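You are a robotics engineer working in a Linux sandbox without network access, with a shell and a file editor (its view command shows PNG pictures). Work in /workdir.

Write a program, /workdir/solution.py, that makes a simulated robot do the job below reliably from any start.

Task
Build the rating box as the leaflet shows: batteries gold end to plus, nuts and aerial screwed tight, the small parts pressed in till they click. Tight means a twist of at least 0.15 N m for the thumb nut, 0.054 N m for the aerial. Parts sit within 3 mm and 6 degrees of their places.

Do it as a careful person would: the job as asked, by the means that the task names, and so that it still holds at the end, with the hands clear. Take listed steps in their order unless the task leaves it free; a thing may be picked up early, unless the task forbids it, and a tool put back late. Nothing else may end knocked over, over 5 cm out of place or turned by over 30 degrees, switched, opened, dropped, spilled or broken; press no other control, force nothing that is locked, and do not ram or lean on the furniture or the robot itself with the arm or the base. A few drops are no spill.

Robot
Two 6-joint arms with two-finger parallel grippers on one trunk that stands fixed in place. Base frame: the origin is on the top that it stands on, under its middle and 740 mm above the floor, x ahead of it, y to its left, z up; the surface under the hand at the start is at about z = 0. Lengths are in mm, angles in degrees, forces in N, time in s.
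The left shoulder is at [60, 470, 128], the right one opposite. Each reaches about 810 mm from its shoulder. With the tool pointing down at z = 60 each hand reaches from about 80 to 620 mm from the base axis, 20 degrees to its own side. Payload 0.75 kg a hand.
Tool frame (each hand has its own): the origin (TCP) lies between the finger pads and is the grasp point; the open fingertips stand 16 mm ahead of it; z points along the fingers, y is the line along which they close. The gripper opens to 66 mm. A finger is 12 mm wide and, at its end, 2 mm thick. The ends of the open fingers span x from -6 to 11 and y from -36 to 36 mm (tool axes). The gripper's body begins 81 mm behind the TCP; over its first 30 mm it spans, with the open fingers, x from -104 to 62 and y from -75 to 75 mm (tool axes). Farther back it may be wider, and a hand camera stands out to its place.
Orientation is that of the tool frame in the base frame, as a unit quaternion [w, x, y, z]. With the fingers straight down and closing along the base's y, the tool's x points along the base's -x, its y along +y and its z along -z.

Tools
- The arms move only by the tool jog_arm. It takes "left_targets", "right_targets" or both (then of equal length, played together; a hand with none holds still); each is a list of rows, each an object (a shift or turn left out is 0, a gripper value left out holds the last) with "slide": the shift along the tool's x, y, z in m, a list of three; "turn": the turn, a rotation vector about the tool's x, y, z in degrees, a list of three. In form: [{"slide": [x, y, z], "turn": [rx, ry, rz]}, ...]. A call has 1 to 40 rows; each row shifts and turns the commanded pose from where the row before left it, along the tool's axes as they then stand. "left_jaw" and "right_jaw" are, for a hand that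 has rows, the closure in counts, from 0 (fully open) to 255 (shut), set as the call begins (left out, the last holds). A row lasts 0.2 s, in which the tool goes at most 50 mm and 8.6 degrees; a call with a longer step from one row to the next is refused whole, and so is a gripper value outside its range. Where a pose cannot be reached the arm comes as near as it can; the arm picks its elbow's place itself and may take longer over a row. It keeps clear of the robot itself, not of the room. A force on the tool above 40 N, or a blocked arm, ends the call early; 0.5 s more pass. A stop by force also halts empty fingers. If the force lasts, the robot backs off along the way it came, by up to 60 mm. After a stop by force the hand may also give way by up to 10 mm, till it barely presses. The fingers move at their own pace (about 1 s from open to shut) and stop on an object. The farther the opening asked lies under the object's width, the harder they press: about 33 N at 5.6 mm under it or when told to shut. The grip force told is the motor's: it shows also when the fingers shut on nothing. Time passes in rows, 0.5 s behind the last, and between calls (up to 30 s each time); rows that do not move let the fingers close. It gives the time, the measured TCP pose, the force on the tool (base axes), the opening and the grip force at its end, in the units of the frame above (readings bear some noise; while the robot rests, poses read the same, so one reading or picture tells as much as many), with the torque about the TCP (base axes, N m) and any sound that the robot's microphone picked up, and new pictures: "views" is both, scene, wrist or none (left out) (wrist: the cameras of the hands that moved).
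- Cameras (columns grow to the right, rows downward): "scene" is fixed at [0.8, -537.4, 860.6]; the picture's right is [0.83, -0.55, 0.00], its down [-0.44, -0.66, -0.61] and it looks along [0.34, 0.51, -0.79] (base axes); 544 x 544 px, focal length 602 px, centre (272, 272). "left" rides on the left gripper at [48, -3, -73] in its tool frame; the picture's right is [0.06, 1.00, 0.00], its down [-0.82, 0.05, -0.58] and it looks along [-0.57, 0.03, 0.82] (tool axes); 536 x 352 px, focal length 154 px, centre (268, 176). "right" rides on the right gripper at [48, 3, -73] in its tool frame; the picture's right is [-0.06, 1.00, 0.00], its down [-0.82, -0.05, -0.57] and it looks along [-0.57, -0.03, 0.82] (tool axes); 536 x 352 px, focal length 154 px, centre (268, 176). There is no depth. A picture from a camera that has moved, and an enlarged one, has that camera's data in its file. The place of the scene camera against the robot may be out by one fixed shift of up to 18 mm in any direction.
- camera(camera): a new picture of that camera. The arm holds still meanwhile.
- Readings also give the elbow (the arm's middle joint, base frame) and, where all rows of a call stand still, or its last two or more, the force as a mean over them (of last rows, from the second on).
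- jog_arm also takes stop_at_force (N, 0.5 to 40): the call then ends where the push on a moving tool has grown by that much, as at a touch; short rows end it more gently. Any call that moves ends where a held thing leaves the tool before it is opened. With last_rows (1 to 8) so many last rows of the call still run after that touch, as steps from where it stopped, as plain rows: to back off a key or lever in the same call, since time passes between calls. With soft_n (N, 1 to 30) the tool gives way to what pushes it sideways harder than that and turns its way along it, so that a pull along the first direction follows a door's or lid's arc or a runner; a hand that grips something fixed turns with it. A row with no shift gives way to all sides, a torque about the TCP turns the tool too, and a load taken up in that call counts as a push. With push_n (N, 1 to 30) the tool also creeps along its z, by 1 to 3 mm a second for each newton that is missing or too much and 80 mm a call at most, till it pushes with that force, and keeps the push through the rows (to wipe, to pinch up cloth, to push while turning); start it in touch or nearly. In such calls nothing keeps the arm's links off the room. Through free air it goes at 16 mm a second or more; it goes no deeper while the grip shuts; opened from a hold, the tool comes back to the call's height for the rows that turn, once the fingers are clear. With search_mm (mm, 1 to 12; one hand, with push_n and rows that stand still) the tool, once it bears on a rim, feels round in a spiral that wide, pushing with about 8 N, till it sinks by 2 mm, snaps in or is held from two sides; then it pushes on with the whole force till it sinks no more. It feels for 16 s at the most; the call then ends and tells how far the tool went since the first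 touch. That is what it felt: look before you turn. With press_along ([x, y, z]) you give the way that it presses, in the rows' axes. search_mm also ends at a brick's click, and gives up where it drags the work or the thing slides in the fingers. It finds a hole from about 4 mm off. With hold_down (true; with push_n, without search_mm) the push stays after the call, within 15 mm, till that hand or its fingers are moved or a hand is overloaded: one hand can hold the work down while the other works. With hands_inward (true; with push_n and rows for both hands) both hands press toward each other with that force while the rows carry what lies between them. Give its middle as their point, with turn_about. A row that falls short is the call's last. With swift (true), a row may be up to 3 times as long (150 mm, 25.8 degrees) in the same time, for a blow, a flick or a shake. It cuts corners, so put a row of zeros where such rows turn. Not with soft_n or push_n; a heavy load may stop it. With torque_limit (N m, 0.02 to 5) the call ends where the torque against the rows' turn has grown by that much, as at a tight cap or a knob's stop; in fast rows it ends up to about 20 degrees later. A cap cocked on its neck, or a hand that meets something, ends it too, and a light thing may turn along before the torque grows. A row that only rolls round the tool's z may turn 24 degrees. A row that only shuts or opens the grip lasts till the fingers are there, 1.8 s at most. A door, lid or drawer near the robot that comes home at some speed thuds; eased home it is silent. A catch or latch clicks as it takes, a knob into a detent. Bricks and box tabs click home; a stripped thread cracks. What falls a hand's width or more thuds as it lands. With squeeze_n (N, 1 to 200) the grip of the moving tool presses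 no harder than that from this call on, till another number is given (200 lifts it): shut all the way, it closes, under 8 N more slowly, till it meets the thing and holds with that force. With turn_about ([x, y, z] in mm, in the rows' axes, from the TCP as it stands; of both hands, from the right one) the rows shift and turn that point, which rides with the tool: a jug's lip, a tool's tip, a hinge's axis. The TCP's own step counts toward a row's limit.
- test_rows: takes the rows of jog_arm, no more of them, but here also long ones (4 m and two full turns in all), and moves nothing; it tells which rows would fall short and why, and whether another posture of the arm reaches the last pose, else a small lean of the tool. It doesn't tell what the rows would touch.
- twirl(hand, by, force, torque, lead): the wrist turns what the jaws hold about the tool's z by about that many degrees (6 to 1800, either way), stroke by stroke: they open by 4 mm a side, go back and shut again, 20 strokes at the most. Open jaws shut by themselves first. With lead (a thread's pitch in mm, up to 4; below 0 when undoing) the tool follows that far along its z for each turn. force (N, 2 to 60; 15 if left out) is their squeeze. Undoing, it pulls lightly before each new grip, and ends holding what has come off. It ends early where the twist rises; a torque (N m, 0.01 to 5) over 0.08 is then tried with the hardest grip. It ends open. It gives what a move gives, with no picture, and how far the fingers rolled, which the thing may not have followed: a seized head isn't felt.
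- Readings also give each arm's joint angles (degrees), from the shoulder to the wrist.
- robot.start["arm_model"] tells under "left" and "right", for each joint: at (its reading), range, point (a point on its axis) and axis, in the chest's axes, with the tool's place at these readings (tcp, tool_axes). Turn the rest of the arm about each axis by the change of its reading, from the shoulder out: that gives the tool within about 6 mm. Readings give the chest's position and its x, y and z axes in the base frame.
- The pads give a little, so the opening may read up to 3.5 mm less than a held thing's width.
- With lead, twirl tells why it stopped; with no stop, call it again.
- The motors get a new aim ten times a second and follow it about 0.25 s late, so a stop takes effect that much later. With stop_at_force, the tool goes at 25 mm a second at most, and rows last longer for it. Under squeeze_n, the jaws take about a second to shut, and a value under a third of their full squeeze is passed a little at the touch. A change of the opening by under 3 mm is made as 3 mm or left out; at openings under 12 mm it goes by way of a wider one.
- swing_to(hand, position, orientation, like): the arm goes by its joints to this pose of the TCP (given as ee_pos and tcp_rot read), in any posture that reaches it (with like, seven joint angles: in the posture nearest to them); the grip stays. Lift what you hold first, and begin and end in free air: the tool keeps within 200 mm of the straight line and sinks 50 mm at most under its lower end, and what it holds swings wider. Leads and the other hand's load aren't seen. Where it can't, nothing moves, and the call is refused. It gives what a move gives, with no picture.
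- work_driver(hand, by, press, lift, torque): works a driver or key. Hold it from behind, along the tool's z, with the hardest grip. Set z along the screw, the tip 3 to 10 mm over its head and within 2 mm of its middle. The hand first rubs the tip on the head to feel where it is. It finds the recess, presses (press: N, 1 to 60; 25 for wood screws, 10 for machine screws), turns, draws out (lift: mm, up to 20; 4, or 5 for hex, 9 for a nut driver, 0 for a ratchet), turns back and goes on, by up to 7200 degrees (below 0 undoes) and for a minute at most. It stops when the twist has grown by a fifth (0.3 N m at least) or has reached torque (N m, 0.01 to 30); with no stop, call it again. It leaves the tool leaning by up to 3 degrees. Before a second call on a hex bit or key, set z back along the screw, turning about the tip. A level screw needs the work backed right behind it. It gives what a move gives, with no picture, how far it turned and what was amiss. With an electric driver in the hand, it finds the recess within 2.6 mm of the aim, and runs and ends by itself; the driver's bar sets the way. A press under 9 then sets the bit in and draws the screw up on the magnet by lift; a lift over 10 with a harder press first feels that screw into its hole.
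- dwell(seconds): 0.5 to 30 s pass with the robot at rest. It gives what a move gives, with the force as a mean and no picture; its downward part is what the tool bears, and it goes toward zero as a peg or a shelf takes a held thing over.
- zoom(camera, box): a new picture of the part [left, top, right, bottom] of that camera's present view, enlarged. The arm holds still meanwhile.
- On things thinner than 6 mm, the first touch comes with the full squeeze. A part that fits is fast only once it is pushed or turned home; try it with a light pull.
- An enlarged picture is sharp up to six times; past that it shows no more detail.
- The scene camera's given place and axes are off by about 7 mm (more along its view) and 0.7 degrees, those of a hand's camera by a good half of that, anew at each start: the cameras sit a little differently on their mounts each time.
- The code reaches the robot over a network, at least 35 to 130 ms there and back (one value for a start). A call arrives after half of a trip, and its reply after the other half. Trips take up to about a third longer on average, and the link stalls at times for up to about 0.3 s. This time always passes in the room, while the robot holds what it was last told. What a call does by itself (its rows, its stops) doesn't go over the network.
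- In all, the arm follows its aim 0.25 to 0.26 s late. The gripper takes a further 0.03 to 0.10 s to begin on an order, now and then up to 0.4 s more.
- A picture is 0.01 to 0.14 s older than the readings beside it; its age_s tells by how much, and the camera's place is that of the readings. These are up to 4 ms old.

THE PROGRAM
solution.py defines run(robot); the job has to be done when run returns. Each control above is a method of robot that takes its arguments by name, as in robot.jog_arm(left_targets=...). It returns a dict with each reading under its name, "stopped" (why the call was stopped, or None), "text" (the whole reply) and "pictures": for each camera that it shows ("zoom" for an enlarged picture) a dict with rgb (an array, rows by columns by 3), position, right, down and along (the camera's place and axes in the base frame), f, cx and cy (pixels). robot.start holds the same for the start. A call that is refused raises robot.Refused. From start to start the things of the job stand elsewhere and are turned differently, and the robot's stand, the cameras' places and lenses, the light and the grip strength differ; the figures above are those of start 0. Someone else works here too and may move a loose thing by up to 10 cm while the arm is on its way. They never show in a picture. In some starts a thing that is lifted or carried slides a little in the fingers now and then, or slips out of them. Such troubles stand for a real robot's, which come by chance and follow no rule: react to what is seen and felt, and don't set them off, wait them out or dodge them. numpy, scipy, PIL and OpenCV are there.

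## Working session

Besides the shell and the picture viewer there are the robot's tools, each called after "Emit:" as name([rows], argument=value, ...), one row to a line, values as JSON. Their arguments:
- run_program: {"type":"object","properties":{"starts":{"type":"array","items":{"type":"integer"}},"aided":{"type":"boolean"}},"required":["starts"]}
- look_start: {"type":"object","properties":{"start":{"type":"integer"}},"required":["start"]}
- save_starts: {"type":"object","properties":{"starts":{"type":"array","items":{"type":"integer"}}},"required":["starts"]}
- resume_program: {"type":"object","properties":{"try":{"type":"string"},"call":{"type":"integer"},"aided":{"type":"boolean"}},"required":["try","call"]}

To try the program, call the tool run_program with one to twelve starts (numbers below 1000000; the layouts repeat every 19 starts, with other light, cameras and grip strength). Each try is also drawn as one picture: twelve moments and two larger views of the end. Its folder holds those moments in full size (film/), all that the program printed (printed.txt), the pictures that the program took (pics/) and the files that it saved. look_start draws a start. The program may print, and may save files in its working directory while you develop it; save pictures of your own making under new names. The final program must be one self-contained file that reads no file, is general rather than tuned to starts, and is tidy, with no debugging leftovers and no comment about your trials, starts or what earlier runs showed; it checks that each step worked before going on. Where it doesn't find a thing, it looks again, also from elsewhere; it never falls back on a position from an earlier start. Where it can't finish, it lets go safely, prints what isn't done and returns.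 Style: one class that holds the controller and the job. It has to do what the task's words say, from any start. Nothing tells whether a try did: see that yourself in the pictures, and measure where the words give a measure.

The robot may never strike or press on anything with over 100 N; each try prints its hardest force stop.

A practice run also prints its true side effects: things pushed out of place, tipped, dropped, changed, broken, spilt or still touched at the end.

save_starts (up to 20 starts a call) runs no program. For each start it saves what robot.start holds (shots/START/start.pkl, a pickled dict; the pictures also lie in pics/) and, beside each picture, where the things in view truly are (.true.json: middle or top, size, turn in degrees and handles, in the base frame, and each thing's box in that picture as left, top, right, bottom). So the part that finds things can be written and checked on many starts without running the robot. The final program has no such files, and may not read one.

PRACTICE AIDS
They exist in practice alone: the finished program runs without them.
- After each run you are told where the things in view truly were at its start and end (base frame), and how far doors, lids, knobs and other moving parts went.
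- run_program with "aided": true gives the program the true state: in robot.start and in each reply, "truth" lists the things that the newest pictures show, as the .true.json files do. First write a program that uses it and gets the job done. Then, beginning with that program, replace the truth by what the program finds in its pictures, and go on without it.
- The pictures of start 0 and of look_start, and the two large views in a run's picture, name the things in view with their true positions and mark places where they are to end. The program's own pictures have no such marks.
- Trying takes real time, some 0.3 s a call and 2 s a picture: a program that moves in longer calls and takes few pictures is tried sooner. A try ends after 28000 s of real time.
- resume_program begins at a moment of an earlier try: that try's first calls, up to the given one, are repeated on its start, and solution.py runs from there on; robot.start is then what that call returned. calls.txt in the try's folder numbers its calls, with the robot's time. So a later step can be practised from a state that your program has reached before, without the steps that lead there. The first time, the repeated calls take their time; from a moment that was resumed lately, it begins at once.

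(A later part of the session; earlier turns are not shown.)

```bash
cd /workdir; cat src/c_vision.py src/d_class.py
```

```text
# ---------------------------------------------------------------- pictures

COLOURS = ("any", "dark", "pale", "metal", "red", "orange", "yellow", "brass", "green", "blue", "wood")
WOOD_REDNESS = 1.36  # red against green
TABLE_X, TABLE_Y = (-70.0, 760.0), (-570.0, 570.0)  # where things are looked for


def ramp(values, none, full):
    return np.clip((values - none) / (full - none), 0, 1)


def red_gain(rgb):
    """The factor on red that takes a camera's colour cast out, from a picture of mostly bare table."""
    return np.clip(WOOD_REDNESS / np.median(rgb[..., 0] / (rgb[..., 1] + 0.5)), 0.92, 1.08)


def colour_maps(rgb, free, shaded):
    """How well each pixel fits each colour, judged against the wood of the table; shaded says that the hand is close above."""
    hue, saturation, value = cv2.split(cv2.cvtColor(rgb / 255, cv2.COLOR_RGB2HSV))
    woody = free & (np.abs(hue - 33) < 13) & (saturation > 0.4) & (value > 0.18)
    wood_hue, wood_value = 33.0, 0.55
    if woody.mean() > 0.03:
        wood_hue, wood_value = np.clip(np.median(hue[woody]), 27, 36), np.median(value[woody])
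    tint, light = wrap(hue - wood_hue), value / wood_value

    def band(low, high, soft):
        return ramp(tint, low - soft, low) * ramp(tint, high + soft, high)

    lit = ramp(light, 0.12, 0.25)
    grey = ramp(saturation, 0.45, 0.3)
    vivid = ramp(saturation, 0.62, 0.75) * lit
    gleaming = ramp(saturation, 0.42, 0.54) * ramp(light, 0.95, 1.15)
    maps = {
        "any": np.full_like(hue, 0.8),
        "dark": np.maximum(ramp(light, 0.5, 0.33), grey * ramp(light, 0.85, 0.6)),
        "pale": grey * ramp(light, 0.45, 0.7),
        "metal": np.maximum(grey * ramp(light, 0.3, 0.5), 0.4),
        "red": band(-45, -22, 6) * ramp(saturation, 0.4, 0.6) * lit,
        "orange": np.maximum(band(-16, -7 + 3 * shaded, 4) * vivid * ramp(light * (1 + shaded), 0.5, 0.8), band(-17, -9, 3) * gleaming),
        "yellow": np.maximum(band(8, 22, 4) * vivid * ramp(light * (1 + shaded), 0.7, 1.1), band(8, 22, 2.5) * gleaming),
        "brass": band(7, 22, 4) * vivid,
        "green": band(70, 140, 20) * ramp(saturation, 0.25, 0.45) * lit,
        "blue": ramp(np.abs(wrap(hue - 228)), 45, 25) * ramp(saturation, 0.3, 0.5),
        "wood": band(-5, 9, 4) * ramp(saturation, 0.22, 0.35) * ramp(light, 0.3, 0.45),
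    }
    return np.array([maps[name] for name in COLOURS], np.float32)


def project(picture, points):
    """Columns and rows of points in the base frame; far outside for those behind the camera."""
    local = carry(inverse(picture.camera), points)
    depth = np.where(local[..., 2:] > 5, local[..., 2:], 1e-3)
    return local[..., :2] / depth * picture.focus + picture.centre


def rays_through(picture, pixels):
    """Directions in the base frame, one mm of depth long."""
    return np.column_stack([(pixels - picture.centre) / picture.focus, np.ones(len(pixels))]) @ picture.camera[:3, :3].T


def pixel_at(image, pixels):
    """Row and column of the nearest pixels, and whether they lie in the picture."""
    height, width = image.shape[-2:]
    columns, rows = np.moveaxis(np.rint(np.clip(pixels, -9, 9999)).astype(int), -1, 0)
    inside = (columns > 1) & (columns < width - 2) & (rows > 1) & (rows < height - 2)
    return rows * inside, columns * inside, inside


def in_view(picture, points):
    rows, columns, inside = pixel_at(picture.free, project(picture, points))
    return inside & picture.free[rows, columns]


def blot(mask, picture, points, margin):
    """Clears the mask where the hull of these points shows."""
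    hull = cv2.convexHull(np.clip(project(picture, points), -3e4, 3e4).astype(np.int32))
    layer = cv2.fillConvexPoly(np.zeros(mask.shape, np.uint8), hull, 1)
    mask &= cv2.polylines(layer, [hull], True, 1, max(1, int(2 * margin))) == 0


def displaced(placed, change):
    """A pose shifted, and turned about its own origin, along the axes of its parent."""
    out = placed.copy()
    out[:3, 3] += change[:3]
    out[:3, :3] = rotation(change[3:]) @ placed[:3, :3]
    return out


def pattern_of(shape, hit, solid, points):
    """Sample points with the colours to expect there, from a grid of rays cast at a shape.

    A fringe of rays that missed is kept too, with the colour index -1.
    """
    fringe = cv2.dilate(hit.astype(np.uint8), np.ones((5, 5))).astype(bool) & ~hit
    colours = np.where(hit, np.array([COLOURS.index(part.colour) for part in shape])[solid], -1)
    keep = (hit | fringe) & (colours != 0)
    points, colours = points[keep], colours[keep]
    chosen = np.concatenate([np.flatnonzero(colours == colour)[::1 + (colours == colour).sum() // 110]
                             for colour in np.unique(colours)])
    counts = np.bincount(colours + 1)[colours[chosen] + 1]
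    weights = counts ** 0.35 / np.bincount(colours[chosen] + 1)[colours[chosen] + 1]
    return SimpleNamespace(points=points[chosen], colours=colours[chosen], weights=weights / weights.sum())


def pattern_from_above(shape, rest):
    """The pattern of a shape that lies in this pose, as seen from straight above."""
    box = carry(rest, corners(*bounds(shape)))
    step = max(np.sqrt(np.ptp(box[:, 0]) * np.ptp(box[:, 1])) / 60, 1.6)
    low, high = box.min(0) - 3 * step, box.max(0) + 3 * step
    xs, ys = np.mgrid[low[0]:high[0]:step, low[1]:high[1]:step]
    origins = np.column_stack([xs.ravel(), ys.ravel(), np.full(xs.size, 500.0)])
    depth, solid = first_hit(shape, carry(inverse(rest), origins), np.tile(-rest[2, :3], (xs.size, 1)))
    hit = np.isfinite(depth).reshape(xs.shape)
    heights = np.where(hit, 500 - depth.reshape(xs.shape), 0).astype(np.float32)
    heights = np.where(hit, heights, cv2.dilate(heights, np.ones((5, 5))))
    return pattern_of(shape, hit, solid.reshape(xs.shape), np.dstack([xs, ys, heights]))


def pattern_in(picture, shape, placed):
    """The pattern of a shape as this picture would show it, or None if it is out of view."""
    box = project(picture, carry(placed, corners(*bounds(shape))))
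    size = np.array(picture.free.shape[::-1])
    low, high = np.maximum(box.min(0), -0.1 * size), np.minimum(box.max(0), 1.1 * size)
    if (high - low < 3).any():
        return None
    step = max(math.sqrt(np.prod(high - low)) / (24 if len(shape) < 4 else 70), 1.0)
    columns, rows = np.mgrid[low[0] - 3 * step:high[0] + 3 * step:step, low[1] - 3 * step:high[1] + 3 * step:step]
    rays = rays_through(picture, np.column_stack([columns.ravel(), rows.ravel()]))
    eye = picture.camera[:3, 3]
    depth, solid = first_hit(shape, carry(inverse(placed), eye), rays @ placed[:3, :3])
    hit = np.isfinite(depth).reshape(rows.shape)
    if hit.sum() < 12:
        return None
    depth = np.where(hit, depth.reshape(rows.shape), 0).astype(np.float32)
    depth = np.where(hit, depth, cv2.dilate(depth, np.ones((5, 5))))
    return pattern_of(shape, hit, solid.reshape(rows.shape), eye + rays.reshape(*rows.shape, 3) * depth[..., None])


def likeness(picture, pattern, points, surround):
    """How well the picture shows the pattern at each of these sets of points, from 0 to 1."""
    rows, columns, inside = pixel_at(picture.free, project(picture, points))
    fits = np.where(pattern.colours < 0, surround[rows, columns], picture.colours[pattern.colours, rows, columns])
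    return np.where(inside & picture.free[rows, columns], fits, 0.5) @ pattern.weights


def root_of(spread):
    values, vectors = np.linalg.eigh(spread)
    return vectors * np.sqrt(np.maximum(values, 0))


def likeness_after(picture, pattern, origin, changes, surround):
    turns = Rotation.from_rotvec(changes[:, 3:], degrees=True).as_matrix()
    return likeness(picture, pattern, (pattern.points - origin) @ turns.transpose(0, 2, 1) + origin + changes[:, None, :3], surround)


def best_change(picture, pattern, origin, spread, surround, chance):
    """The likeliest displacement of a pattern within a covariance, by narrowing down random draws."""
    scale = root_of(spread)
    middle, width = np.zeros(6), 1.2 * np.eye(6)
    for count in (500, 250, 200, 150, 100):
        draws = np.clip(np.vstack([middle, middle + chance.standard_normal((count, 6)) @ width.T]), -3.2, 3.2)
        scores = likeness_after(picture, pattern, origin, draws @ scale.T, surround)
        best = np.argsort(0.002 * (draws ** 2).sum(1) - scores)[:16]
        middle = draws[best[0]]
        width = np.linalg.cholesky(0.9 * np.cov(draws[best].T) + 0.06 * width @ width.T)
    return scale @ middle, scores[best[0]]


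def edge_offsets(picture, points, directions, reach):
    """For points on edges: the image normals, and how far along them and how clear the edge is."""
    pixels = project(picture, points)
    tangents = project(picture, points + 0.01 * directions) - pixels
    tangents /= np.linalg.norm(tangents, axis=1, keepdims=True) + 1e-12
    normals = tangents[:, ::-1] * (1, -1)
    steps = np.arange(-math.ceil(reach) - 1, math.ceil(reach) + 1.1, 0.5)
    profile = 0
    for aside in (-1.3, 0.0, 1.3):
        at = (pixels[:, None] + steps[:, None] * normals[:, None] + aside * tangents[:, None]).astype(np.float32)
        profile = profile + cv2.remap(picture.rgb, at[..., 0], at[..., 1], cv2.INTER_LINEAR, None, cv2.BORDER_REPLICATE) / 3
    slope = np.linalg.norm(profile[:, 2:] - profile[:, :-2], axis=2)
    strength = (slope / np.sqrt(profile[:, 1:-1].mean(2) + 12))[:, 1:-1]
    peaks = (slope[:, 1:-1] >= slope[:, :-2]) & (slope[:, 1:-1] > slope[:, 2:])
    merit = peaks * np.sqrt(ramp(strength, 0.25, 2.5)) * np.exp(-0.5 * (steps[2:-2] / (0.8 * reach)) ** 2)
    each, best = np.arange(len(points)), merit.argmax(1)
    before, top, after = (slope[each, best + shift] for shift in range(3))
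    offsets = steps[best + 2] + np.clip(0.25 * (before - after) / np.minimum(before - 2 * top + after, -1e-6), -0.3, 0.3)
    return normals, offsets, ramp(strength[each, best], 0.3, 0.9) * peaks[each, best]


def fit_edges(picture, edges, origin, spread, change, reaches):
    """Refines a displacement about an origin, searching ever nearer round the edges (as outline gives them).

    The result holds the displacement, what the edges tell about it in information form,
    and the share that fits, in which short edges count for more than their length.
    """
    for reach in reaches:
        moved = displaced(pose(*origin), change)
        points = carry(moved, edges[:, :3] - origin)
        normals, offsets, clearness = edge_offsets(picture, points, edges[:, 3:6] @ moved[:3, :3].T, reach)
        clearness *= in_view(picture, points)
        local = carry(inverse(picture.camera), points)
        pull = np.column_stack([normals, -(normals * local[:, :2]).sum(1) / local[:, 2]])
        pull = (pull * picture.focus / local[:, 2:]) @ picture.camera[:3, :3].T
        effects = np.hstack([pull, np.radians(np.cross(points - moved[:3, 3], pull))])
        wanted = offsets + effects @ change
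        noise = max(0.6, reach / 3.5)
        for _ in range(3):
            weights = clearness / (noise ** 2 + (wanted - effects @ change) ** 2)
            certainty, evidence = effects.T @ (weights[:, None] * effects), effects.T @ (weights * wanted)
            change = spread @ np.linalg.solve(np.eye(6) + certainty @ spread, evidence)
    numbers = edges[:, 6].astype(int)
    fits = np.minimum(2 * clearness, 1) * ramp(np.abs(wanted - effects @ change), 1.8, 0.6)
    share = np.average(fits, weights=(np.bincount(numbers)[numbers] + 10) ** -0.5)
    return SimpleNamespace(change=change, certainty=certainty, evidence=evidence, share=share, extent=np.ptp(points, axis=0).max())


def placed_edges(placed, edges):
    return np.column_stack([carry(placed, edges[:, :3]), edges[:, 3:6] @ placed[:3, :3].T, edges[:, 6]])


def table_guesses(picture, kind, rest, allowed, surround):
    """The poses on the table at which the picture is most like this thing, lying as in rest."""
    pattern = pattern_from_above(SHAPES[kind], rest)
    own = pattern.points[pattern.colours >= 0]
    width, length = np.sort(np.ptp(own[:, :2], axis=0))
    step = np.clip(width / 5, 3.0, 16.0)
    spins = kind in ROUND and abs(rest[2, 2]) > 0.99
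    yaw_step = 360.0 if spins else math.degrees(2 * step / length)
    middle = own.mean(0)
    cells = np.mgrid[TABLE_X[0]:TABLE_X[1]:step, TABLE_Y[0]:TABLE_Y[1]:step, 0:1].reshape(3, -1).T
    rows, columns, inside = pixel_at(allowed, project(picture, cells + (0, 0, middle[2])))
    reach = max(7, int(picture.focus * (max(16, width - 10) / picture.camera[2, 3] - 0.025)))  # its middle may be a hole
    coloured = cv2.dilate(picture.colours[COLOURS.index(OWN_COLOUR[kind])] * allowed, np.ones((reach, reach)))
    cells = cells[inside & allowed[rows, columns] & (coloured[rows, columns] > 0.5)]
    if not len(cells):
        return []
    yaws = np.arange(0, 360, yaw_step)
    turned = [(pattern.points - middle * (1, 1, 0)) @ rotation((0, 0, yaw)).T for yaw in yaws]
    scores = np.array([likeness(picture, pattern, cells[:, None] + points, surround) for points in turned])
    guesses = []
    while len(guesses) < (8 if length > 200 else 4) and scores.max() > 0.55:
        yaw, cell = np.unravel_index(scores.argmax(), scores.shape)
        guesses.append(pose(*cells[cell], rz=yaws[yaw]) @ pose(*-middle[:2]) @ rest)
        near = np.linalg.norm(cells - cells[cell], axis=1) < min(max(0.8 * width, 0.3 * length), 26)
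        scores[np.ix_(np.abs(wrap(yaws - yaws[yaw])) < 50, near)] = 0
    return [(guess, (0.6 * step, 0.6 * step, 0, 0, 0, 0 if spins else 0.6 * yaw_step)) for guess in guesses]


# ---------------------------------------------------------------- the room as a map of heights

GRID_ORIGIN, GRID_STEP, GRID_SIZE = np.array([-200.0, -760.0]), 2.0, (560, 760)
GAPS = (0, 2, 4, 8, 14, 24)  # the sideways clearances that are told apart


def cells_of(points):
    """The indices of the map's cells under these points."""
    cells = np.rint((points[..., :2] - GRID_ORIGIN) / GRID_STEP).astype(int)
    return tuple(np.moveaxis(np.clip(cells, 0, np.array(GRID_SIZE) - 1), -1, 0))


def grid_points():
    xs, ys = np.indices(GRID_SIZE) * GRID_STEP + GRID_ORIGIN[:, None, None]
    return np.dstack([xs, ys, np.zeros(GRID_SIZE)])


def widened(layer, radius):
    return cv2.dilate(layer, cv2.getStructuringElement(cv2.MORPH_ELLIPSE, (2 * round(radius / GRID_STEP) + 1,) * 2))


def height_map(bodies):
    """The height of the topmost of these (shape, pose) over each cell."""
    heights = np.zeros(GRID_SIZE, np.float32)
    points = grid_points() + (0, 0, 1000)
    for shape, placed in bodies:
        window = tuple(slice(index.min(), index.max() + 1) for index in cells_of(carry(placed, corners(*bounds(shape)))))
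        origins = carry(inverse(placed), points[window].reshape(-1, 3))
        depth = first_hit(shape, origins, np.tile(-placed[2, :3], (len(origins), 1)))[0]
        heights[window] = np.maximum(heights[window], 1000 - depth.reshape(heights[window].shape))
    return heights


def clearance(room, clouds, margins):
< truncated lines 285-362 >
...are from these readings."""
        errors = self.arms[hand].errors
        return errors[:6] + errors[6:12] + errors[12:18] * weight_torques(hand, q)

    def locate(self, frame):
        """The true pose of a hand, camera or thing, and how it moves with each estimated error."""
        effects = np.zeros((6, len(self.covariance)))
        if frame is None:
            return np.eye(4), effects
        if isinstance(frame, str):
            arm = self.arms[frame]
            q = arm.q + self.bend(frame, arm.q)
            joints = joint_effects(frame, q)
            effects[:, arm.slot] = np.hstack([joints, joints, joints * weight_torques(frame, arm.q), np.eye(6, 3)])
            return shifted(tool_at(frame, q), *arm.errors[18:]), effects
        parent, effects = self.locate(frame.parent)
        placed = parent @ frame.pose
        effects = levered(effects, placed[:3, 3] - parent[:3, 3])
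        effects[:, frame.slot] += np.kron(np.eye(2), parent[:3, :3])
        return placed, effects

    def where(self, frame):
        return self.locate(frame)[0]

    def holder(self, thing):
        return thing.parent if isinstance(thing.parent, str) else None

    def root(self, thing):
        """The thing at the bottom of the assembly that this one belongs to."""
        return thing if thing.parent is None or self.holder(thing) else self.root(thing.parent)

    def known(self):
        return [thing for thing in self.things if self.root(thing).pose is not None]

    def put(self, thing, parent, placed, deviations):
        """Starts a new estimate of a thing's pose in its parent's frame."""
        thing.parent, thing.pose = parent, placed
        self.pin(thing.slot)
        self.loosen(thing, deviations)

    def pin(self, slot):
        self.covariance[slot] = 0
        self.covariance[:, slot] = 0

    def loosen(self, thing, deviations, pivot=(0, 0, 0)):
        """Allows for a thing having shifted, and turned about this point of it."""
        changes = levered(np.diag(deviations), thing.pose[:3, :3] @ np.negative(pivot))
        self.covariance[thing.slot, thing.slot] += changes @ changes.T

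    def rattle(self, hand, kept):
        """Forgets all but this share of where the joints lie within their play."""
        arm = self.arms[hand]
        play = slice(arm.slot.start + 6, arm.slot.start + 12)
        arm.errors[6:12] *= kept
        self.covariance[play] *= kept
        self.covariance[:, play] *= kept
        self.covariance[play, play] += np.diag((1 - kept ** 2) * JOINT_PLAY ** 2)

    def snapshot(self):
        frames = self.known() + [arm.camera for arm in self.arms.values()]
        return self.covariance.copy(), [(frame, frame.pose) for frame in frames], [arm.errors.copy() for arm in self.arms.values()]

    def restore(self, snapshot):
        covariance, frames, errors = snapshot
        self.covariance = covariance.copy()
        for frame, placed in frames:
            if frame.pose is not None:
                frame.pose = placed
        for arm, each in zip(self.arms.values(), errors):
            arm.errors = each.copy()

    def against_camera(self, picture, frame):
        """A frame's pose, and its movement relative to the picture's camera for each estimated error."""
        picture.camera, camera_effects = self.locate(self.arms[picture.hand].camera)
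        placed, effects = self.locate(frame)
        return placed, effects - levered(camera_effects, placed[:3, 3] - picture.camera[:3, 3])

    def absorb(self, effects, fit, floor, final=True):
        """Takes an edge fit into the estimate; floor is the covariance that no fit gets below."""
        damping = np.linalg.inv(np.eye(6) + fit.certainty @ floor)
        certainty, evidence = damping @ fit.certainty, damping @ fit.evidence
        shared = self.covariance @ effects.T
        gain = shared @ np.linalg.inv(np.eye(6) + certainty @ effects @ shared)
        change = gain @ evidence
        for arm in self.arms.values():
            arm.errors += change[arm.slot]
        for frame in self.known() + [arm.camera for arm in self.arms.values()]:
            frame.pose = displaced(frame.pose, change[frame.slot])
        if final:
            covariance = self.covariance - gain @ certainty @ shared.T
            self.covariance = (covariance + covariance.T) / 2

    # ------------------------------------------------------------ seeing

    def develop(self, hand, shot):
        """Turns a hand camera's shot into a picture to measure in."""
        arm = self.arms[hand]
        self.rattle(hand, math.exp(-norm(arm.q - arm.seen_at) / 150 - 0.002))
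        arm.seen_at = arm.q
        rgb = cv2.GaussianBlur(shot["rgb"] * np.float32([arm.red_gain, 1, 1]), (0, 0), 0.8)
        picture = SimpleNamespace(hand=hand, rgb=rgb, focus=shot["f"], centre=np.array([shot["cx"], shot["cy"]]) - 0.5,
                                  q=arm.q, camera=arm.camera.pose, free=np.ones(rgb.shape[:2], bool))
        for side in (-1, 1):
            blot(picture.free, picture, finger_slices(arm.opening, side, (16, -44)), 1 + picture.focus / 150)
            blot(picture.free, picture, finger_root(arm.opening, side), 4)
        picture.camera = self.where(arm.camera)
        picture.colours = colour_maps(rgb, picture.free, picture.camera[2, 3] < HIGH_UP)
        return picture

    def measure_mount(self, pictures):
        """Finds where a camera sits on its hand, from pictures of the fingers wide open and nearly shut."""
        camera = self.arms[pictures[0][0].hand].camera
        shifts = np.mgrid[-14:14.1:1.4, -11.2:11.3:1.4, -16.8:16.9:1.4].reshape(3, -1).T
        contrast = 0
        for picture, opening in pictures:
            picture.camera, picture.free[:] = camera.pose, True
            lines = finger_edges(opening)[::2]
            normals = edge_offsets(picture, lines[:, :3], lines[:, 3:6], 1)[0]
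            normals *= np.sign(((project(picture, lines[:, :3]) - project(picture, finger_core(lines, opening))) * normals)
                               .sum(1, keepdims=True))
            pixels = project(picture, lines[:, :3] - shifts[:, None])
            light = np.log(picture.rgb.mean(2) + 10)
            outside, inside = (light[pixel_at(light, pixels + 4 * way * normals)[:2]] for way in (1, -1))
            contrast = contrast + np.clip(outside - inside, -0.5, 0.5).mean(1)
        self.put(camera, camera.parent, shifted(camera.pose, *shifts[contrast.argmax()]), MOUNT_ERROR)
        shares = []
        for reach, (picture, opening) in zip((5, 5, 2, 2), pictures[:1] * 3 + pictures[1:]):
            tool, effects = self.against_camera(picture, picture.hand)
            fit = fit_edges(picture, placed_edges(tool, finger_edges(opening)), tool[:3, 3],
                            effects @ self.covariance @ effects.T, np.zeros(6), np.linspace(reach, 1.8, 4))
            self.absorb(effects, fit, np.diag(np.square([0.08, 0.08, 0.08, 0.15, 0.15, 0.15])), final=reach == 2)
            shares.append(fit.share)
        return min(shares[-2:]) > 0.7

    def blocked(self, picture, points, thing, placed):
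        """Which of these points on a thing in this pose lie behind another thing, or behind the other hand's fingers."""
        eye = picture.camera[:3, 3]
        covered = np.zeros(len(points), bool)
        pixels = project(picture, points)
        others = [other for other in self.known() if other is not thing and not (thing.fitted and other is thing.parent)]
        for shape, at in [(other.shape, self.where(other)) for other in others] + [(thing.cover, placed)]:
            if shape:
                box = project(picture, carry(at, corners(*bounds(shape))))
                if (box.max(0) > pixels.min(0)).all() and (box.min(0) < pixels.max(0)).all():
                    covered |= hidden(shape, carry(inverse(at), points), carry(inverse(at), eye))
        return covered

    def surround(self, picture, thing):
        """How well each pixel would do as the ground round a thing."""
        own = picture.colours[COLOURS.index(OWN_COLOUR[thing.kind])]
        blends_in = thing.parent is self.hood and OWN_COLOUR[thing.kind] == OWN_COLOUR["hood"]
        return np.maximum(picture.colours[-1], 0.7) * (1 - own * (not blends_in))

    def edges_of(self, picture, thing, placed, change):
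        """The edges of a thing that the picture would show after this displacement, at its pose before it."""
        moved = displaced(placed, change)
        eye = picture.camera[:3, 3]
        edges = outline(thing.shape, carry(inverse(moved), eye), min(4.0 * norm(placed[:3, 3] - eye) / picture.focus, 3.0))
        edges = edges[in_view(picture, carry(moved, edges[:, :3]))]
        if len(edges):
            edges = edges[~self.blocked(picture, carry(moved, edges[:, :3]), thing, moved)]
        return placed_edges(placed, edges)

    def match(self, picture, thing, placed, spread, tries, least):
        """Looks for a thing near a pose, by its colours and then its edges.

        Gives None if less than this share of it is in view, and else the best fit, with a score for its colours.
        """
        pattern = pattern_in(picture, thing.shape, placed)
        if pattern is None:
            return None
        clear = ~self.blocked(picture, pattern.points, thing, placed)
        if pattern.weights[clear & in_view(picture, pattern.points)].sum() < least:
            return None
        pattern = SimpleNamespace(points=pattern.points[clear], colours=pattern.colours[clear],
                                  weights=pattern.weights[clear] / pattern.weights[clear].sum())
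        origin, surround, chance = placed[:3, 3], self.surround(picture, thing), np.random.default_rng(0)
        reach = np.clip(2.0 * picture.focus / norm(origin - picture.camera[:3, 3]), 3, 10)
        scale = root_of(spread)
        best = SimpleNamespace(merit=-1.0, score=0.0, share=0.0)
        for attempt in range(tries):
            if attempt % 4 == 0:
                start, score = best_change(picture, pattern, origin, spread, surround, chance)
                edges = self.edges_of(picture, thing, placed, start)
            else:
                start = (attempt > 1) * (best.change + scale @ chance.normal(0, 0.4, 6))
            if (score < (0.5 if tries > 1 else 0.56) and not self.holder(thing)) or len(edges) < 12:
                return best
            fit = fit_edges(picture, edges, origin, spread, start, np.linspace(reach * (1 - attempt % 2 / 2) + 0.5, 1.8, 5))
            points = carry(displaced(placed, fit.change) @ inverse(placed), pattern.points)
            fit.seen = pattern.weights @ in_view(picture, points)
            fit.score = 0.5 + (likeness(picture, pattern, points, surround) - 0.5) / max(fit.seen, 0.3)
            fit.merit = fit.score + fit.share - 0.004 * norm(np.linalg.pinv(scale, 1e-4) @ fit.change) ** 2
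            best = max(best, fit, key=lambda each: each.merit)
        edges = self.edges_of(picture, thing, placed, best.change)
        if len(edges) >= 12:
            vars(best).update(vars(fit_edges(picture, edges, origin, spread, best.change, (2.5, 1.8, 1.8))))
        return best

    def track(self, picture, thing, least=0.3):
        """Measures a thing that should be in the picture.

        Gives the share of its edges that fit, 0 if it is not there, or None if too little of it shows.
        """
        before = self.snapshot()
        for last in (False, True):
            placed, effects = self.against_camera(picture, thing)
            fit = self.match(picture, thing, placed, effects @ self.covariance @ effects.T, 16, least)
            if fit is None or fit.share < (0.42 if fit.score > 0.6 else 0.6 if self.holder(thing) else 0.78):
                self.restore(before)
                return fit and 0.0
            sight = placed[:3, 3] - picture.camera[:3, 3]
            floor = np.diag(np.square([0.12] * 3 + [math.degrees(0.35 / fit.extent) + 0.03] * 3))
            floor[:3, :3] += np.outer(sight, sight) * (0.5 * norm(sight) / picture.focus / fit.extent + (0.15 if thing.cover else 0.006)) ** 2
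            if thing is self.chassis and picture.camera[2, 3] > HIGH_UP:  # its shadow passes for its edge and hides how it leans
                floor[3:, 3:] += 2 * np.outer(placed[:3, 0], placed[:3, 0]) * (norm(sight) / picture.focus) ** 4
            final = last or (norm(fit.change[:3]) < 5 and norm(fit.change[3:]) < 2)
            self.absorb(effects, fit, floor, final)
            if final:
                picture.camera = self.where(self.arms[picture.hand].camera)
                return fit.share

    def open_table(self, picture, but=None):
        """The pixels that neither the robot nor a known thing covers."""
        allowed = picture.free.copy()
        for shape, placed in self.fixtures + [(thing.shape, self.where(thing)) for thing in self.known() if thing is not but]:
            for solid in shape[:3]:
                top = min(solid.high[2], max(picture.camera[2, 3] - 120, 60))
                blot(allowed, picture, carry(placed, rim_points(solid, top)), 0)
        return allowed

    def levels(self, picture):
        """The heights at which a stray thing may lie, each with the pixels that would show it there."""
        found = [(0.0, self.open_table(picture))]
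        for base in [self.hood] if self.hood.fitted else [self.hood, self.chassis] + [self.board] * self.board.fitted:
            if self.root(base).pose is not None and not self.holder(base):
                top = carry(self.where(base), corners(base.shape[0].low, base.shape[0].high)[1::2])
                beside = picture.free.copy()
                blot(beside, picture, top + (0, 0, 10), 0)
                found.append((top[:, 2].mean(), picture.free & ~beside))
        return found

    def spot(self, picture, thing, rests, allowed, tries=1):
        """Where on the table the picture may show this thing: (score, pose), the best first."""
        found = []
        for rest in rests:
            for guess, deviations in table_guesses(picture, thing.kind, rest, allowed, self.surround(picture, thing)):
                self.put(thing, None, guess, (300, 300, 0, 0, 0, 0))
                effects = self.against_camera(picture, thing)[1]
                spread = effects @ self.covariance @ effects.T
                sideways = np.eye(6)[[0, 1, 5]]
                spread -= spread @ sideways.T @ np.linalg.solve(sideways @ spread @ sideways.T + 1e-3 * np.eye(3), sideways @ spread)
                spread += np.diag(np.square(deviations))
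                fit = self.match(picture, thing, guess, spread, tries, 0.35)
                if fit is not None and fit.score > 0.6:
                    flat = displaced(guess, fit.change * (1, 1, 0, 0, 0, 1))
                    edges = 0.3 if tries == 1 else 0.6
                    found.append((((1 - edges) * fit.score + edges * fit.share) * (0.9 + 0.1 * fit.seen), flat))
                thing.pose = None
        return sorted(found, key=lambda each: -each[0])
```

```bash
cd /workdir; cat src/e_motion.py src/g_plan.py src/i_job.py
```

```text
    # ------------------------------------------------------------ moving

    def take_in(self, reply):
        """Keeps a reply's readings and what was heard, and notices when a held thing is gone."""
        for hand, arm in self.arms.items():
            arm.q, arm.opening = read_joints(hand, reply), reply[hand + "_opening"]
            arm.force, arm.torque = np.array(reply[hand + "_wrist_force"]), np.array(reply[hand + "_wrist_torque"])
        heard = str(reply.get("heard"))
        self.clicked = (self.clicked or "snap" in heard) and "pop" not in heard
        for hand, arm in self.arms.items():
            thing = arm.load
            if thing is not None and (arm.opening < 3 or f"({hand} hand): the held thing left" in str(reply["stopped"])):
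                self.lose(thing, fell=True)
                raise RuntimeError(f"the {thing.kind} slipped out of the fingers")
        return reply

    def joints_for(self, hand, tool, near=None):
        """The readings at which the tool truly has this pose."""
        q = joints_at(hand, shifted(tool, *-self.arms[hand].errors[18:]), near)
        if q is None:
            raise RuntimeError("a pose is out of reach")
        return q - self.bend(hand, q)

    def anchor(self, hand, trust=1.0):
        """Reckons from the readings what the arm is being told, when it touches nothing."""
        self.arms[hand].aim = self.arms[hand].aim + trust * (self.bearing(hand) - self.arms[hand].aim)

    def aims_along(self, hand, path):
        """What to tell the joints so that, despite weight and friction, they pass these readings."""
        arm = self.arms[hand]
        aims = []
        for before, q in zip([arm.q] + path, path):
            arm.lead = np.clip(arm.lead + (q - before) / 0.25, -1, 1)
            aims.append(q - SAG * weight_torques(hand, q) + FRICTION * arm.lead)
        return aims

    def send(self, hand, aims, pace=45.0, rest=1, opening=None, **options):
        """Commands an arm through these aims, at so many mm a row."""
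        arm = self.arms[hand]
        rows = []
        for aim in aims:
            rows += rows_between(hand, arm.aim, aim, pace)
            arm.aim = aim
        rows += [{}] * rest
        if opening is not None:
            options[hand + "_jaw"] = jaw_counts(opening)
        for first in range(0, len(rows), 40):
            reply = self.take_in(self.robot.jog_arm(**{hand + "_targets": rows[first:first + 40]}, **options))
            if reply["stopped"]:
                break
        return reply

    def drift(self, hand, aims, trust=1.0, **options):
        """Commands an arm through these aims in free air."""
        reply = self.send(hand, aims, **options)
        self.anchor(hand, trust)
        if reply["stopped"]:
            raise RuntimeError(f"the {hand} arm was stopped: {reply['stopped']}")

    def glide(self, hand, path, **options):
        """Moves through free air along these readings."""
        self.drift(hand, self.aims_along(hand, path), **options)

    def line_to(self, hand, tool):
        """Readings along a straight way to a pose."""
        start = self.where(hand)
        change = np.concatenate([tool[:3, 3] - start[:3, 3], turn_of(tool[:3, :3] @ start[:3, :3].T)])
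        count = 1 + int(norm(change[:3]) / 25 + norm(change[3:]) / 8)
        return [self.joints_for(hand, displaced(start, change * (step + 1) / count), self.arms[hand].q) for step in range(count)]

    def rise(self, hand, by, **options):
        goal = shifted(self.where(hand), z=by)
        for _ in range(3):
            self.glide(hand, self.line_to(hand, goal), **options)
            if (goal - self.where(hand))[2, 3] < 4 + by / 8:
                return

    def set_jaws(self, hand, opening, **options):
        return self.send(hand, [], opening=opening, **options)

    def settle(self, hand, tool, within=0.9, reach=10.0, **options):
        """Comes down onto a pose from above, again and again till it is there. A turn counts as it does at this reach."""
        arm = self.arms[hand]
        for attempt in range(14):
            goal, above = (self.joints_for(hand, shifted(tool, z=lift), arm.q) for lift in (0, 10))
            arm.lead = np.clip((goal - above) / 0.25, -1, 1)
            top, end = (q - SAG * weight_torques(hand, q) for q in (above, goal))
            shake = [top - FRICTION * (arm.lead - swing * (1 - np.abs(arm.lead))) for swing in (2.2, 2.2, -1.6, -1.6, 1.05, 1.05)]
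            self.drift(hand, shake + [end + FRICTION * arm.lead], trust=0.7 if attempt else 1.0, pace=8, **options)
            now = self.where(hand)
            miss = np.append((now - tool)[:3, 3] * (1, 1, 0.3), math.radians(turn_of(now @ inverse(tool))[2]) * reach)
            if norm(miss) < within * (1 + attempt / 12):
                return
            if arm.force[2] > 20:
                raise RuntimeError(f"the {hand} hand has come down on something")
        if norm(miss) > 8:
            raise RuntimeError(f"the {hand} hand does not get to its place")

    def bearing(self, hand, force=(0, 0, 0), torque=(0, 0, 0)):
        """What the joints have to be told for the tool to bear this load where it stands."""
        arm = self.arms[hand]
        effects = joint_effects(hand, arm.q)
        loads = np.degrees(effects[:3]).T @ force / 1000 + effects[3:].T @ torque
        return arm.q - SAG * weight_torques(hand, arm.q) + FRICTION * arm.lead - GIVE * loads

    def press(self, hand, force, rows=8, **options):
        """Pushes down with this force. Before a firm push the joints are told how far they will give, so that it bears straight."""
        arm = self.arms[hand]
        aims = [self.bearing(hand, (0, 0, force))] if force >= 10 else []
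        down = -tool_at(hand, (aims + [arm.aim])[0])[2, :3]
        reply = self.send(hand, aims, pace=3, rest=rows, push_n=force, press_along=down.tolist(), **options)
        if reply["stopped"] or "search_mm" in options:
            arm.aim = self.bearing(hand, arm.force, arm.torque)
        else:
            told, felt = (tool_at(hand, q) for q in (arm.aim, self.bearing(hand, (0, 0, max(arm.force[2], 0)))))
            arm.aim = joints_at(hand, shifted(told, z=(felt - told)[2, 3]), arm.aim)
        return reply

    def relax(self, hand, keep=0.0):
        """Aims the arm at where it stands, so that it presses down with only this force and stays there when friction stops holding it."""
        arm = self.arms[hand]
        arm.lead = np.zeros(6)
        for _ in range(3):
            self.send(hand, [self.bearing(hand, (0, 0, keep))], pace=10, rest=2)
            if norm(arm.force - (0, 0, keep)) < 4 + keep / 2:
                return
            arm.aim = self.bearing(hand, arm.force, arm.torque)

    def roll(self, hand, by, step, opening, **options):
        """Sets the fingers, and then rolls the wrist by so many degrees a row. Gives whether it was stopped."""
        arm = self.arms[hand]
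        count = math.ceil(abs(by) / step)
        rows = [{}] * 2 + [{"turn": [0, 0, by / count]} for _ in range(count)]
        reply = self.take_in(self.robot.jog_arm(**{hand + "_targets": rows, hand + "_jaw": jaw_counts(opening)}, **options))
        arm.aim = arm.q if reply["stopped"] else arm.aim - (0, 0, 0, 0, 0, SIDE[hand] * by)
        return bool(reply["stopped"])

    def room(self, but=()):
        """Height maps of all that stands on the table, widened by each of GAPS."""
        standing = [thing for thing in self.known() if not self.holder(self.root(thing)) and all(thing is not each for each in but)]
        heights = height_map(self.fixtures + [(thing.shape, self.where(thing)) for thing in standing])
        return [widened(heights, gap) for gap in GAPS]

    def body(self, opening, load=None, grip=None):
        """Points on a hand and what it holds, in the tool's frame, and the headroom that each needs."""
        points = gripper_points(opening)
        margins = 0.1 * (FINGERTIP - points[:, 2])
        if load is not None:
            points = np.vstack([points, carry(grip, bulk_of(load.shape))])
        return points, np.concatenate([margins, np.zeros(len(points) - len(margins))])

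    def travel(self, hand, tool, **options):
        """Goes to a pose in free air, over whatever stands in between."""
        arm = self.arms[hand]
        goal = self.joints_for(hand, tool)
        room = self.room()
        points, margins = self.body(arm.opening, arm.load, arm.load and arm.load.pose)

        def gap(one, two, headroom):
            steps = np.linspace(one, two, 3 + int(np.abs(two - one).max() / 1.5))
            clouds = np.array([carry(shifted(tool_at(hand, q + self.bend(hand, q)), *arm.errors[18:]), points) for q in steps])
            return clearance(room, clouds, margins + headroom).min()

        ways = []
        for back, fold in ((0, 0), (4, 0), (8, 0), (14, 3), (20, 8), (28, 20), (36, 36)):
            ends = [np.clip(q + (0, -back, fold, 0, back - fold, 0), JOINT_LOW, JOINT_HIGH) for q in (arm.q, goal)]
            merit = min(gap(*ends, 22), 14 + 5 * min(gap(arm.q, ends[0], 0), gap(ends[1], goal, 0), 2))
            ways.append((merit - 0.05 * back, ends + [goal] if back else [goal]))
            if merit == GAPS[-1]:
                break
        self.glide(hand, max(ways, key=lambda way: way[0])[1], **options)

    def park(self, hand):
        side = SIDE[hand]
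        goal = pointing_down(230, side * 430, 250)
        if norm((self.where(hand) - goal)[:3, 3]) > 40:
            self.travel(hand, goal)

    # ------------------------------------------------------------ choosing how to carry a thing

    def strain(self, hand, tool, room, body):
        """How awkward a tool pose and the way down to it are; infinite if they cannot be had."""
        if tool[2, 2] > -0.5:
            return math.inf
        postures = [joints_at(hand, shifted(tool, *-self.arms[hand].errors[18:] + (0, 0, lift))) for lift in (0, STANDOFF + 10)]
        if any(q is None for q in postures):
            return math.inf
        slack = np.minimum(postures - JOINT_LOW * (1, 1, 1, 1, 0, 1), JOINT_HIGH - postures).min(0) - (5, 3, 4, 10, 18, 12)
        cloud = carry(tool, body[0])
        gap = clearance(room, cloud, body[1])
        if slack.min() < 0 or gap < 0:
            return math.inf
        lean = math.degrees(math.acos(min(-tool[2, 2], 1)))
        tight = np.square(ramp(slack, np.array([20, 10, 30, 40, 25, 40]), 0)) @ (1, 1, 5, 1, 1, 1)
        grazing = self.clutter[cells_of(cloud[(cloud[:, 2] < 30) & (body[0][:, 2] < -40)])].any()
        return (lean / 25) ** 2 + tight + 12 / (2 + gap) + 15 * grazing + 0.001 * abs(postures[0][5]) + 0.004 * abs(postures[0][3])

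    def takes(self, thing, placed, room):
        """The best way to take a thing that lies in this pose, for each hand and grip."""
        bodies, best = {}, {}
        for name, drawback, spun, tool in grips_of(thing.kind, placed):
            grip = inverse(spun) @ tool
            if name not in bodies:
                bodies[name] = self.body(width_of(thing.kind, grip) + JAW_SLACK)
            palm = bodies[name][0][bodies[name][0][:, 2] < -50]
            for hand in SIDE:
                failures = sum(hand == tried and np.vdot(tool[:3, :3], turned) > 2.9 for tried, turned in thing.attempts)
                cost = drawback + failures ** 2 + self.strain(hand, tool, room, bodies[name])
                if cost < best.get((hand, name), (math.inf,))[0] and distance_to(thing.shape, carry(grip, palm)).min() > 8:
                    best[hand, name] = (cost, hand, spun, grip)
        return sorted(best.values(), key=lambda take: take[0])

    def placing(self, thing, hand, grip, target, room):
        """How awkward it is to bring a thing that is held so to a target, and the best pose for it there."""
        body = self.body(width_of(thing.kind, grip) + JAW_SLACK / 2)
        return cheapest((self.strain(hand, goal @ grip, room, body) if abs((goal @ grip)[2, 1]) < 0.35 else math.inf, goal)
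                        for goal in variants(thing.kind, target))

    def stopovers(self, thing, seat, room):
        """Poses on free table at which a thing might be put down on its way."""
        here = self.where(thing)
        spots = np.mgrid[90:531:10, -400:401:10, 0:1].reshape(3, -1).T
        hands = [min(SHOULDER.values(), key=lambda shoulder: norm(shoulder - each[:3, 3])) for each in (here, seat)]
        reach = np.array([np.linalg.norm((spots - shoulder)[:, :2], axis=1) for shoulder in hands])
        effort = (np.abs(reach - 380) ** 3).sum(0) + 1000 * np.linalg.norm(spots - here[:3, 3], axis=1)
        margin = 8 if thing.kind == "hood" else 24
        low, high = bounds(thing.shape)
        footprint = np.mgrid[tuple(slice(one - margin, two + margin, 9j if two - one < 99 else 50j) for one, two in zip(low, high))]
        taken = self.clutter | (room[2] > 0)
        found = []
        for rest in safe_rests(thing.kind, thing.lay if self.holder(thing) else here):
            covered = 4 * np.unique(np.rint(carry(rest, footprint.reshape(3, -1).T)[:, :2] / 4), axis=0)
            free = ~taken[cells_of(spots[:, None, :2] + covered)].any(1)
            chosen = []
            for index in np.flatnonzero(free)[np.argsort(effort[free])]:
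                if all(norm(spots[index] - spots[other]) > 30 + 5 * len(chosen) for other in chosen):
                    chosen.append(index)
                    if len(chosen) == (14 if stands(thing.kind, rest) else 3 if thing is self.hood else 7):
                        break
            found += [pose(*spots[index]) @ rest for index in chosen]
        return found + [thing.lay] * (thing is self.board and bool(self.holder(thing)))

    def plan(self, thing, seat):
        """The next move on the easiest way to a thing's seat. A move with no goal passes the thing to the other hand."""
        room, here = self.room(but=(thing,)), self.where(thing)
        stops = functools.cache(lambda: self.stopovers(thing, seat, room))
        ways = {}

        def from_hand(hand, grip, spare):
            """The cost, the next goal and whether that is the seat, with so many stopovers to spare."""
            key = hand, spare, (grip.round(1) + 0.0).tobytes()
            if key not in ways:
                cost, goal = self.placing(thing, hand, grip, seat, room)
                best = math.inf if thing.kind in THREADS and grip[2, 2] > -0.995 else cost, goal, True
                if thing.kind in PASSABLE and grip[2, 2] > 0.8:
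                    cost = 10 * (1 - grip[2, 2]) + from_hand(OTHER[hand], upright_grip(thing.kind), spare)[0]
                    best = cheapest([best, (STOPOVER_COST + cost, None, False)])
                for index, stop in enumerate(stops() if spare else ()):
                    cost, goal = self.placing(thing, hand, grip, stop, room)
                    if STOPOVER_COST + cost < best[0]:
                        best = cheapest([best, (STOPOVER_COST + cost + from_stop(index, spare - 1), goal, False)])
                ways[key] = best
            return ways[key]

        @functools.cache
        def from_stop(index, spare):
            return first_move(self.takes(thing, stops()[index], room), spare).cost

        def first_move(takes, spare):
            best = SimpleNamespace(cost=math.inf)
            for cost, hand, spun, grip in takes:
                if cost < best.cost:
                    onward, goal, final = from_hand(hand, grip, spare)
                    if cost + onward < best.cost:
                        best = SimpleNamespace(cost=cost + onward, hand=hand, start=spun, grip=grip, goal=goal, final=final)
            return best

        takes = [(0.0, thing.parent, here, inverse(thing.pose))] if self.holder(thing) else self.takes(thing, here, room)
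        for spare, limit in enumerate((8, 25, math.inf)):
            move = first_move(takes, spare)
            if move.cost < limit:
                return move
        raise RuntimeError(f"no hand can bring the {thing.kind} to its place")

    def meeting(self, giver, held, grips):
        """A pose in mid-air for a thing held so, and the one of these grips for the other hand, with both cameras looking down."""
        def merit(choice):
            tools = {giver: choice[0] @ held, OTHER[giver]: choice[0] @ choice[1]}
            postures = [joints_at(hand, tool) for hand, tool in tools.items()]
            if any(q is None for q in postures):
                return -math.inf
            slack = np.minimum(postures - JOINT_LOW * (1, 1, 1, 1, 0, 1), JOINT_HIGH - postures) * (1, 1, 1, 0.5, 1, 0.5)
            return slack.min() + 5 * sum(tool[2, 0] for tool in tools.values())

        places = [pose(x, 0, 230, rx=90 * SIDE[giver]) @ pose(rz=roll) for x in (250, 270, 290) for roll in range(0, 360, 15)]
        return max(((placed, grip) for placed in places for grip in grips), key=merit)

    # ------------------------------------------------------------ the job

    def advance(self, thing, base, seat):
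        """Makes the next move that brings a thing nearer to its seat."""
        if self.box_adrift:
            self.find(self.chassis)
        if thing.pose is None:
            self.find(thing)
        move = self.plan(thing, self.where(base) @ seat)
        hand = move.hand
        target = inverse(self.where(base)) @ move.goal if move.final else None
        if not self.holder(thing):
            miss, lean = self.offset(thing, base, seat)
            there = norm(miss[:2]) < 7 and lean < 10 if thing.kind in THREADS else thing is self.hood and norm(miss) < 3 and lean < 3
            if move.final and (there or thing.parent is base):
                self.come_back(hand, thing, base, target, move.grip)
                return
            on_chassis = (np.abs(inverse(self.where(self.chassis)) @ self.where(thing))[:2, 3] < (200, 60)).all()
            self.rehearsal = None
            if move.final and thing.kind in ("board", "hood") and not on_chassis:
                if thing is self.hood:
                    self.look_over(self.board)
                self.rehearse(thing, move)
            self.pick(thing, move)
            if on_chassis and thing is self.hood:
                self.put_aside(thing)
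                return
        if move.goal is None:
            self.hand_over(hand, thing)
        elif not move.final:
            self.set_down(hand, thing, move.goal)
            del thing.attempts[-1:]
        elif not self.insert(hand, thing, base, target):
            self.put_aside(thing)
            self.lose(thing)
            raise RuntimeError(f"the {thing.kind} would not go in")
        elif thing.kind in THREADS:
            self.screw(hand, thing, base, target, ENTRIES[thing.kind][1])
        else:
            self.let_go(hand, thing, base, target, (0.4, 0.4, 1, 0.3, 0.3, 0.1) if thing is self.hood else JUST_SET)
            self.secure(hand, thing, base, target)

    def back_off(self, hand):
        """Lifts a hand clear of whatever it may be touching."""
        self.anchor(hand)
        if self.where(hand)[2, 3] < 130:
            self.send(hand, self.aims_along(hand, self.line_to(hand, shifted(self.where(hand), z=40))), pace=15)
            self.anchor(hand)

    def install(self, kind, base, seat):
        """Does one step of the leaflet, starting over from the present state after each setback."""
        spare = [thing for thing in self.things if thing.kind == kind and not thing.fitted]
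        goal = (self.where(base) @ seat)[:3, 3]
        thing = min(spare, key=lambda each: math.inf if each.pose is None else norm(self.where(each)[:3, 3] - goal))
        self.begun.append((thing, base, seat))
        troubled = []
        for _ in range(14):
            try:
                while troubled:
                    self.back_off(troubled.pop())
                self.advance(*next(step for step in self.begun if not step[0].fitted))
            except (RuntimeError, self.robot.Refused) as setback:
                print(f"{kind}: {setback}")
                troubled = list(SIDE)
            if thing.fitted:
                return
        raise RuntimeError(f"the {kind} could not be fitted")

    def leave(self, hand):
        """Puts down what the hand holds, on free table or else right below it, and takes the hand out of the way."""
        thing = self.arms[hand].load
        try:
            self.back_off(hand)
            if thing is not None:
                self.put_aside(thing)
        except (RuntimeError, self.robot.Refused):
            if self.arms[hand].load is not None:
                self.anchor(hand)
                for _ in range(4):
                    self.press(hand, 4, 25)
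                self.let_go(hand, thing, None, self.where(thing), (3, 3, 3, 5, 5, 5))
        self.park(hand)

    def run(self):
        try:
            for hand in SIDE:
                self.calibrate(hand)
            self.survey()
            for kind, base, seat in STEPS:
                self.install(kind, getattr(self, base), seat)
        except (RuntimeError, self.robot.Refused) as failure:
            print(f"Giving up: {failure}")
        for hand in SIDE:
            try:
                self.leave(hand)
            except (RuntimeError, self.robot.Refused) as failure:
                print(f"The {hand} hand is not parked: {failure}")
        missing = [thing.kind for thing in self.things[1:] if not thing.fitted]
        print(f"Not fitted: {', '.join(missing)}." if missing else "The rating box is built.")


def run(robot):
    RatingBox(robot).run()
```

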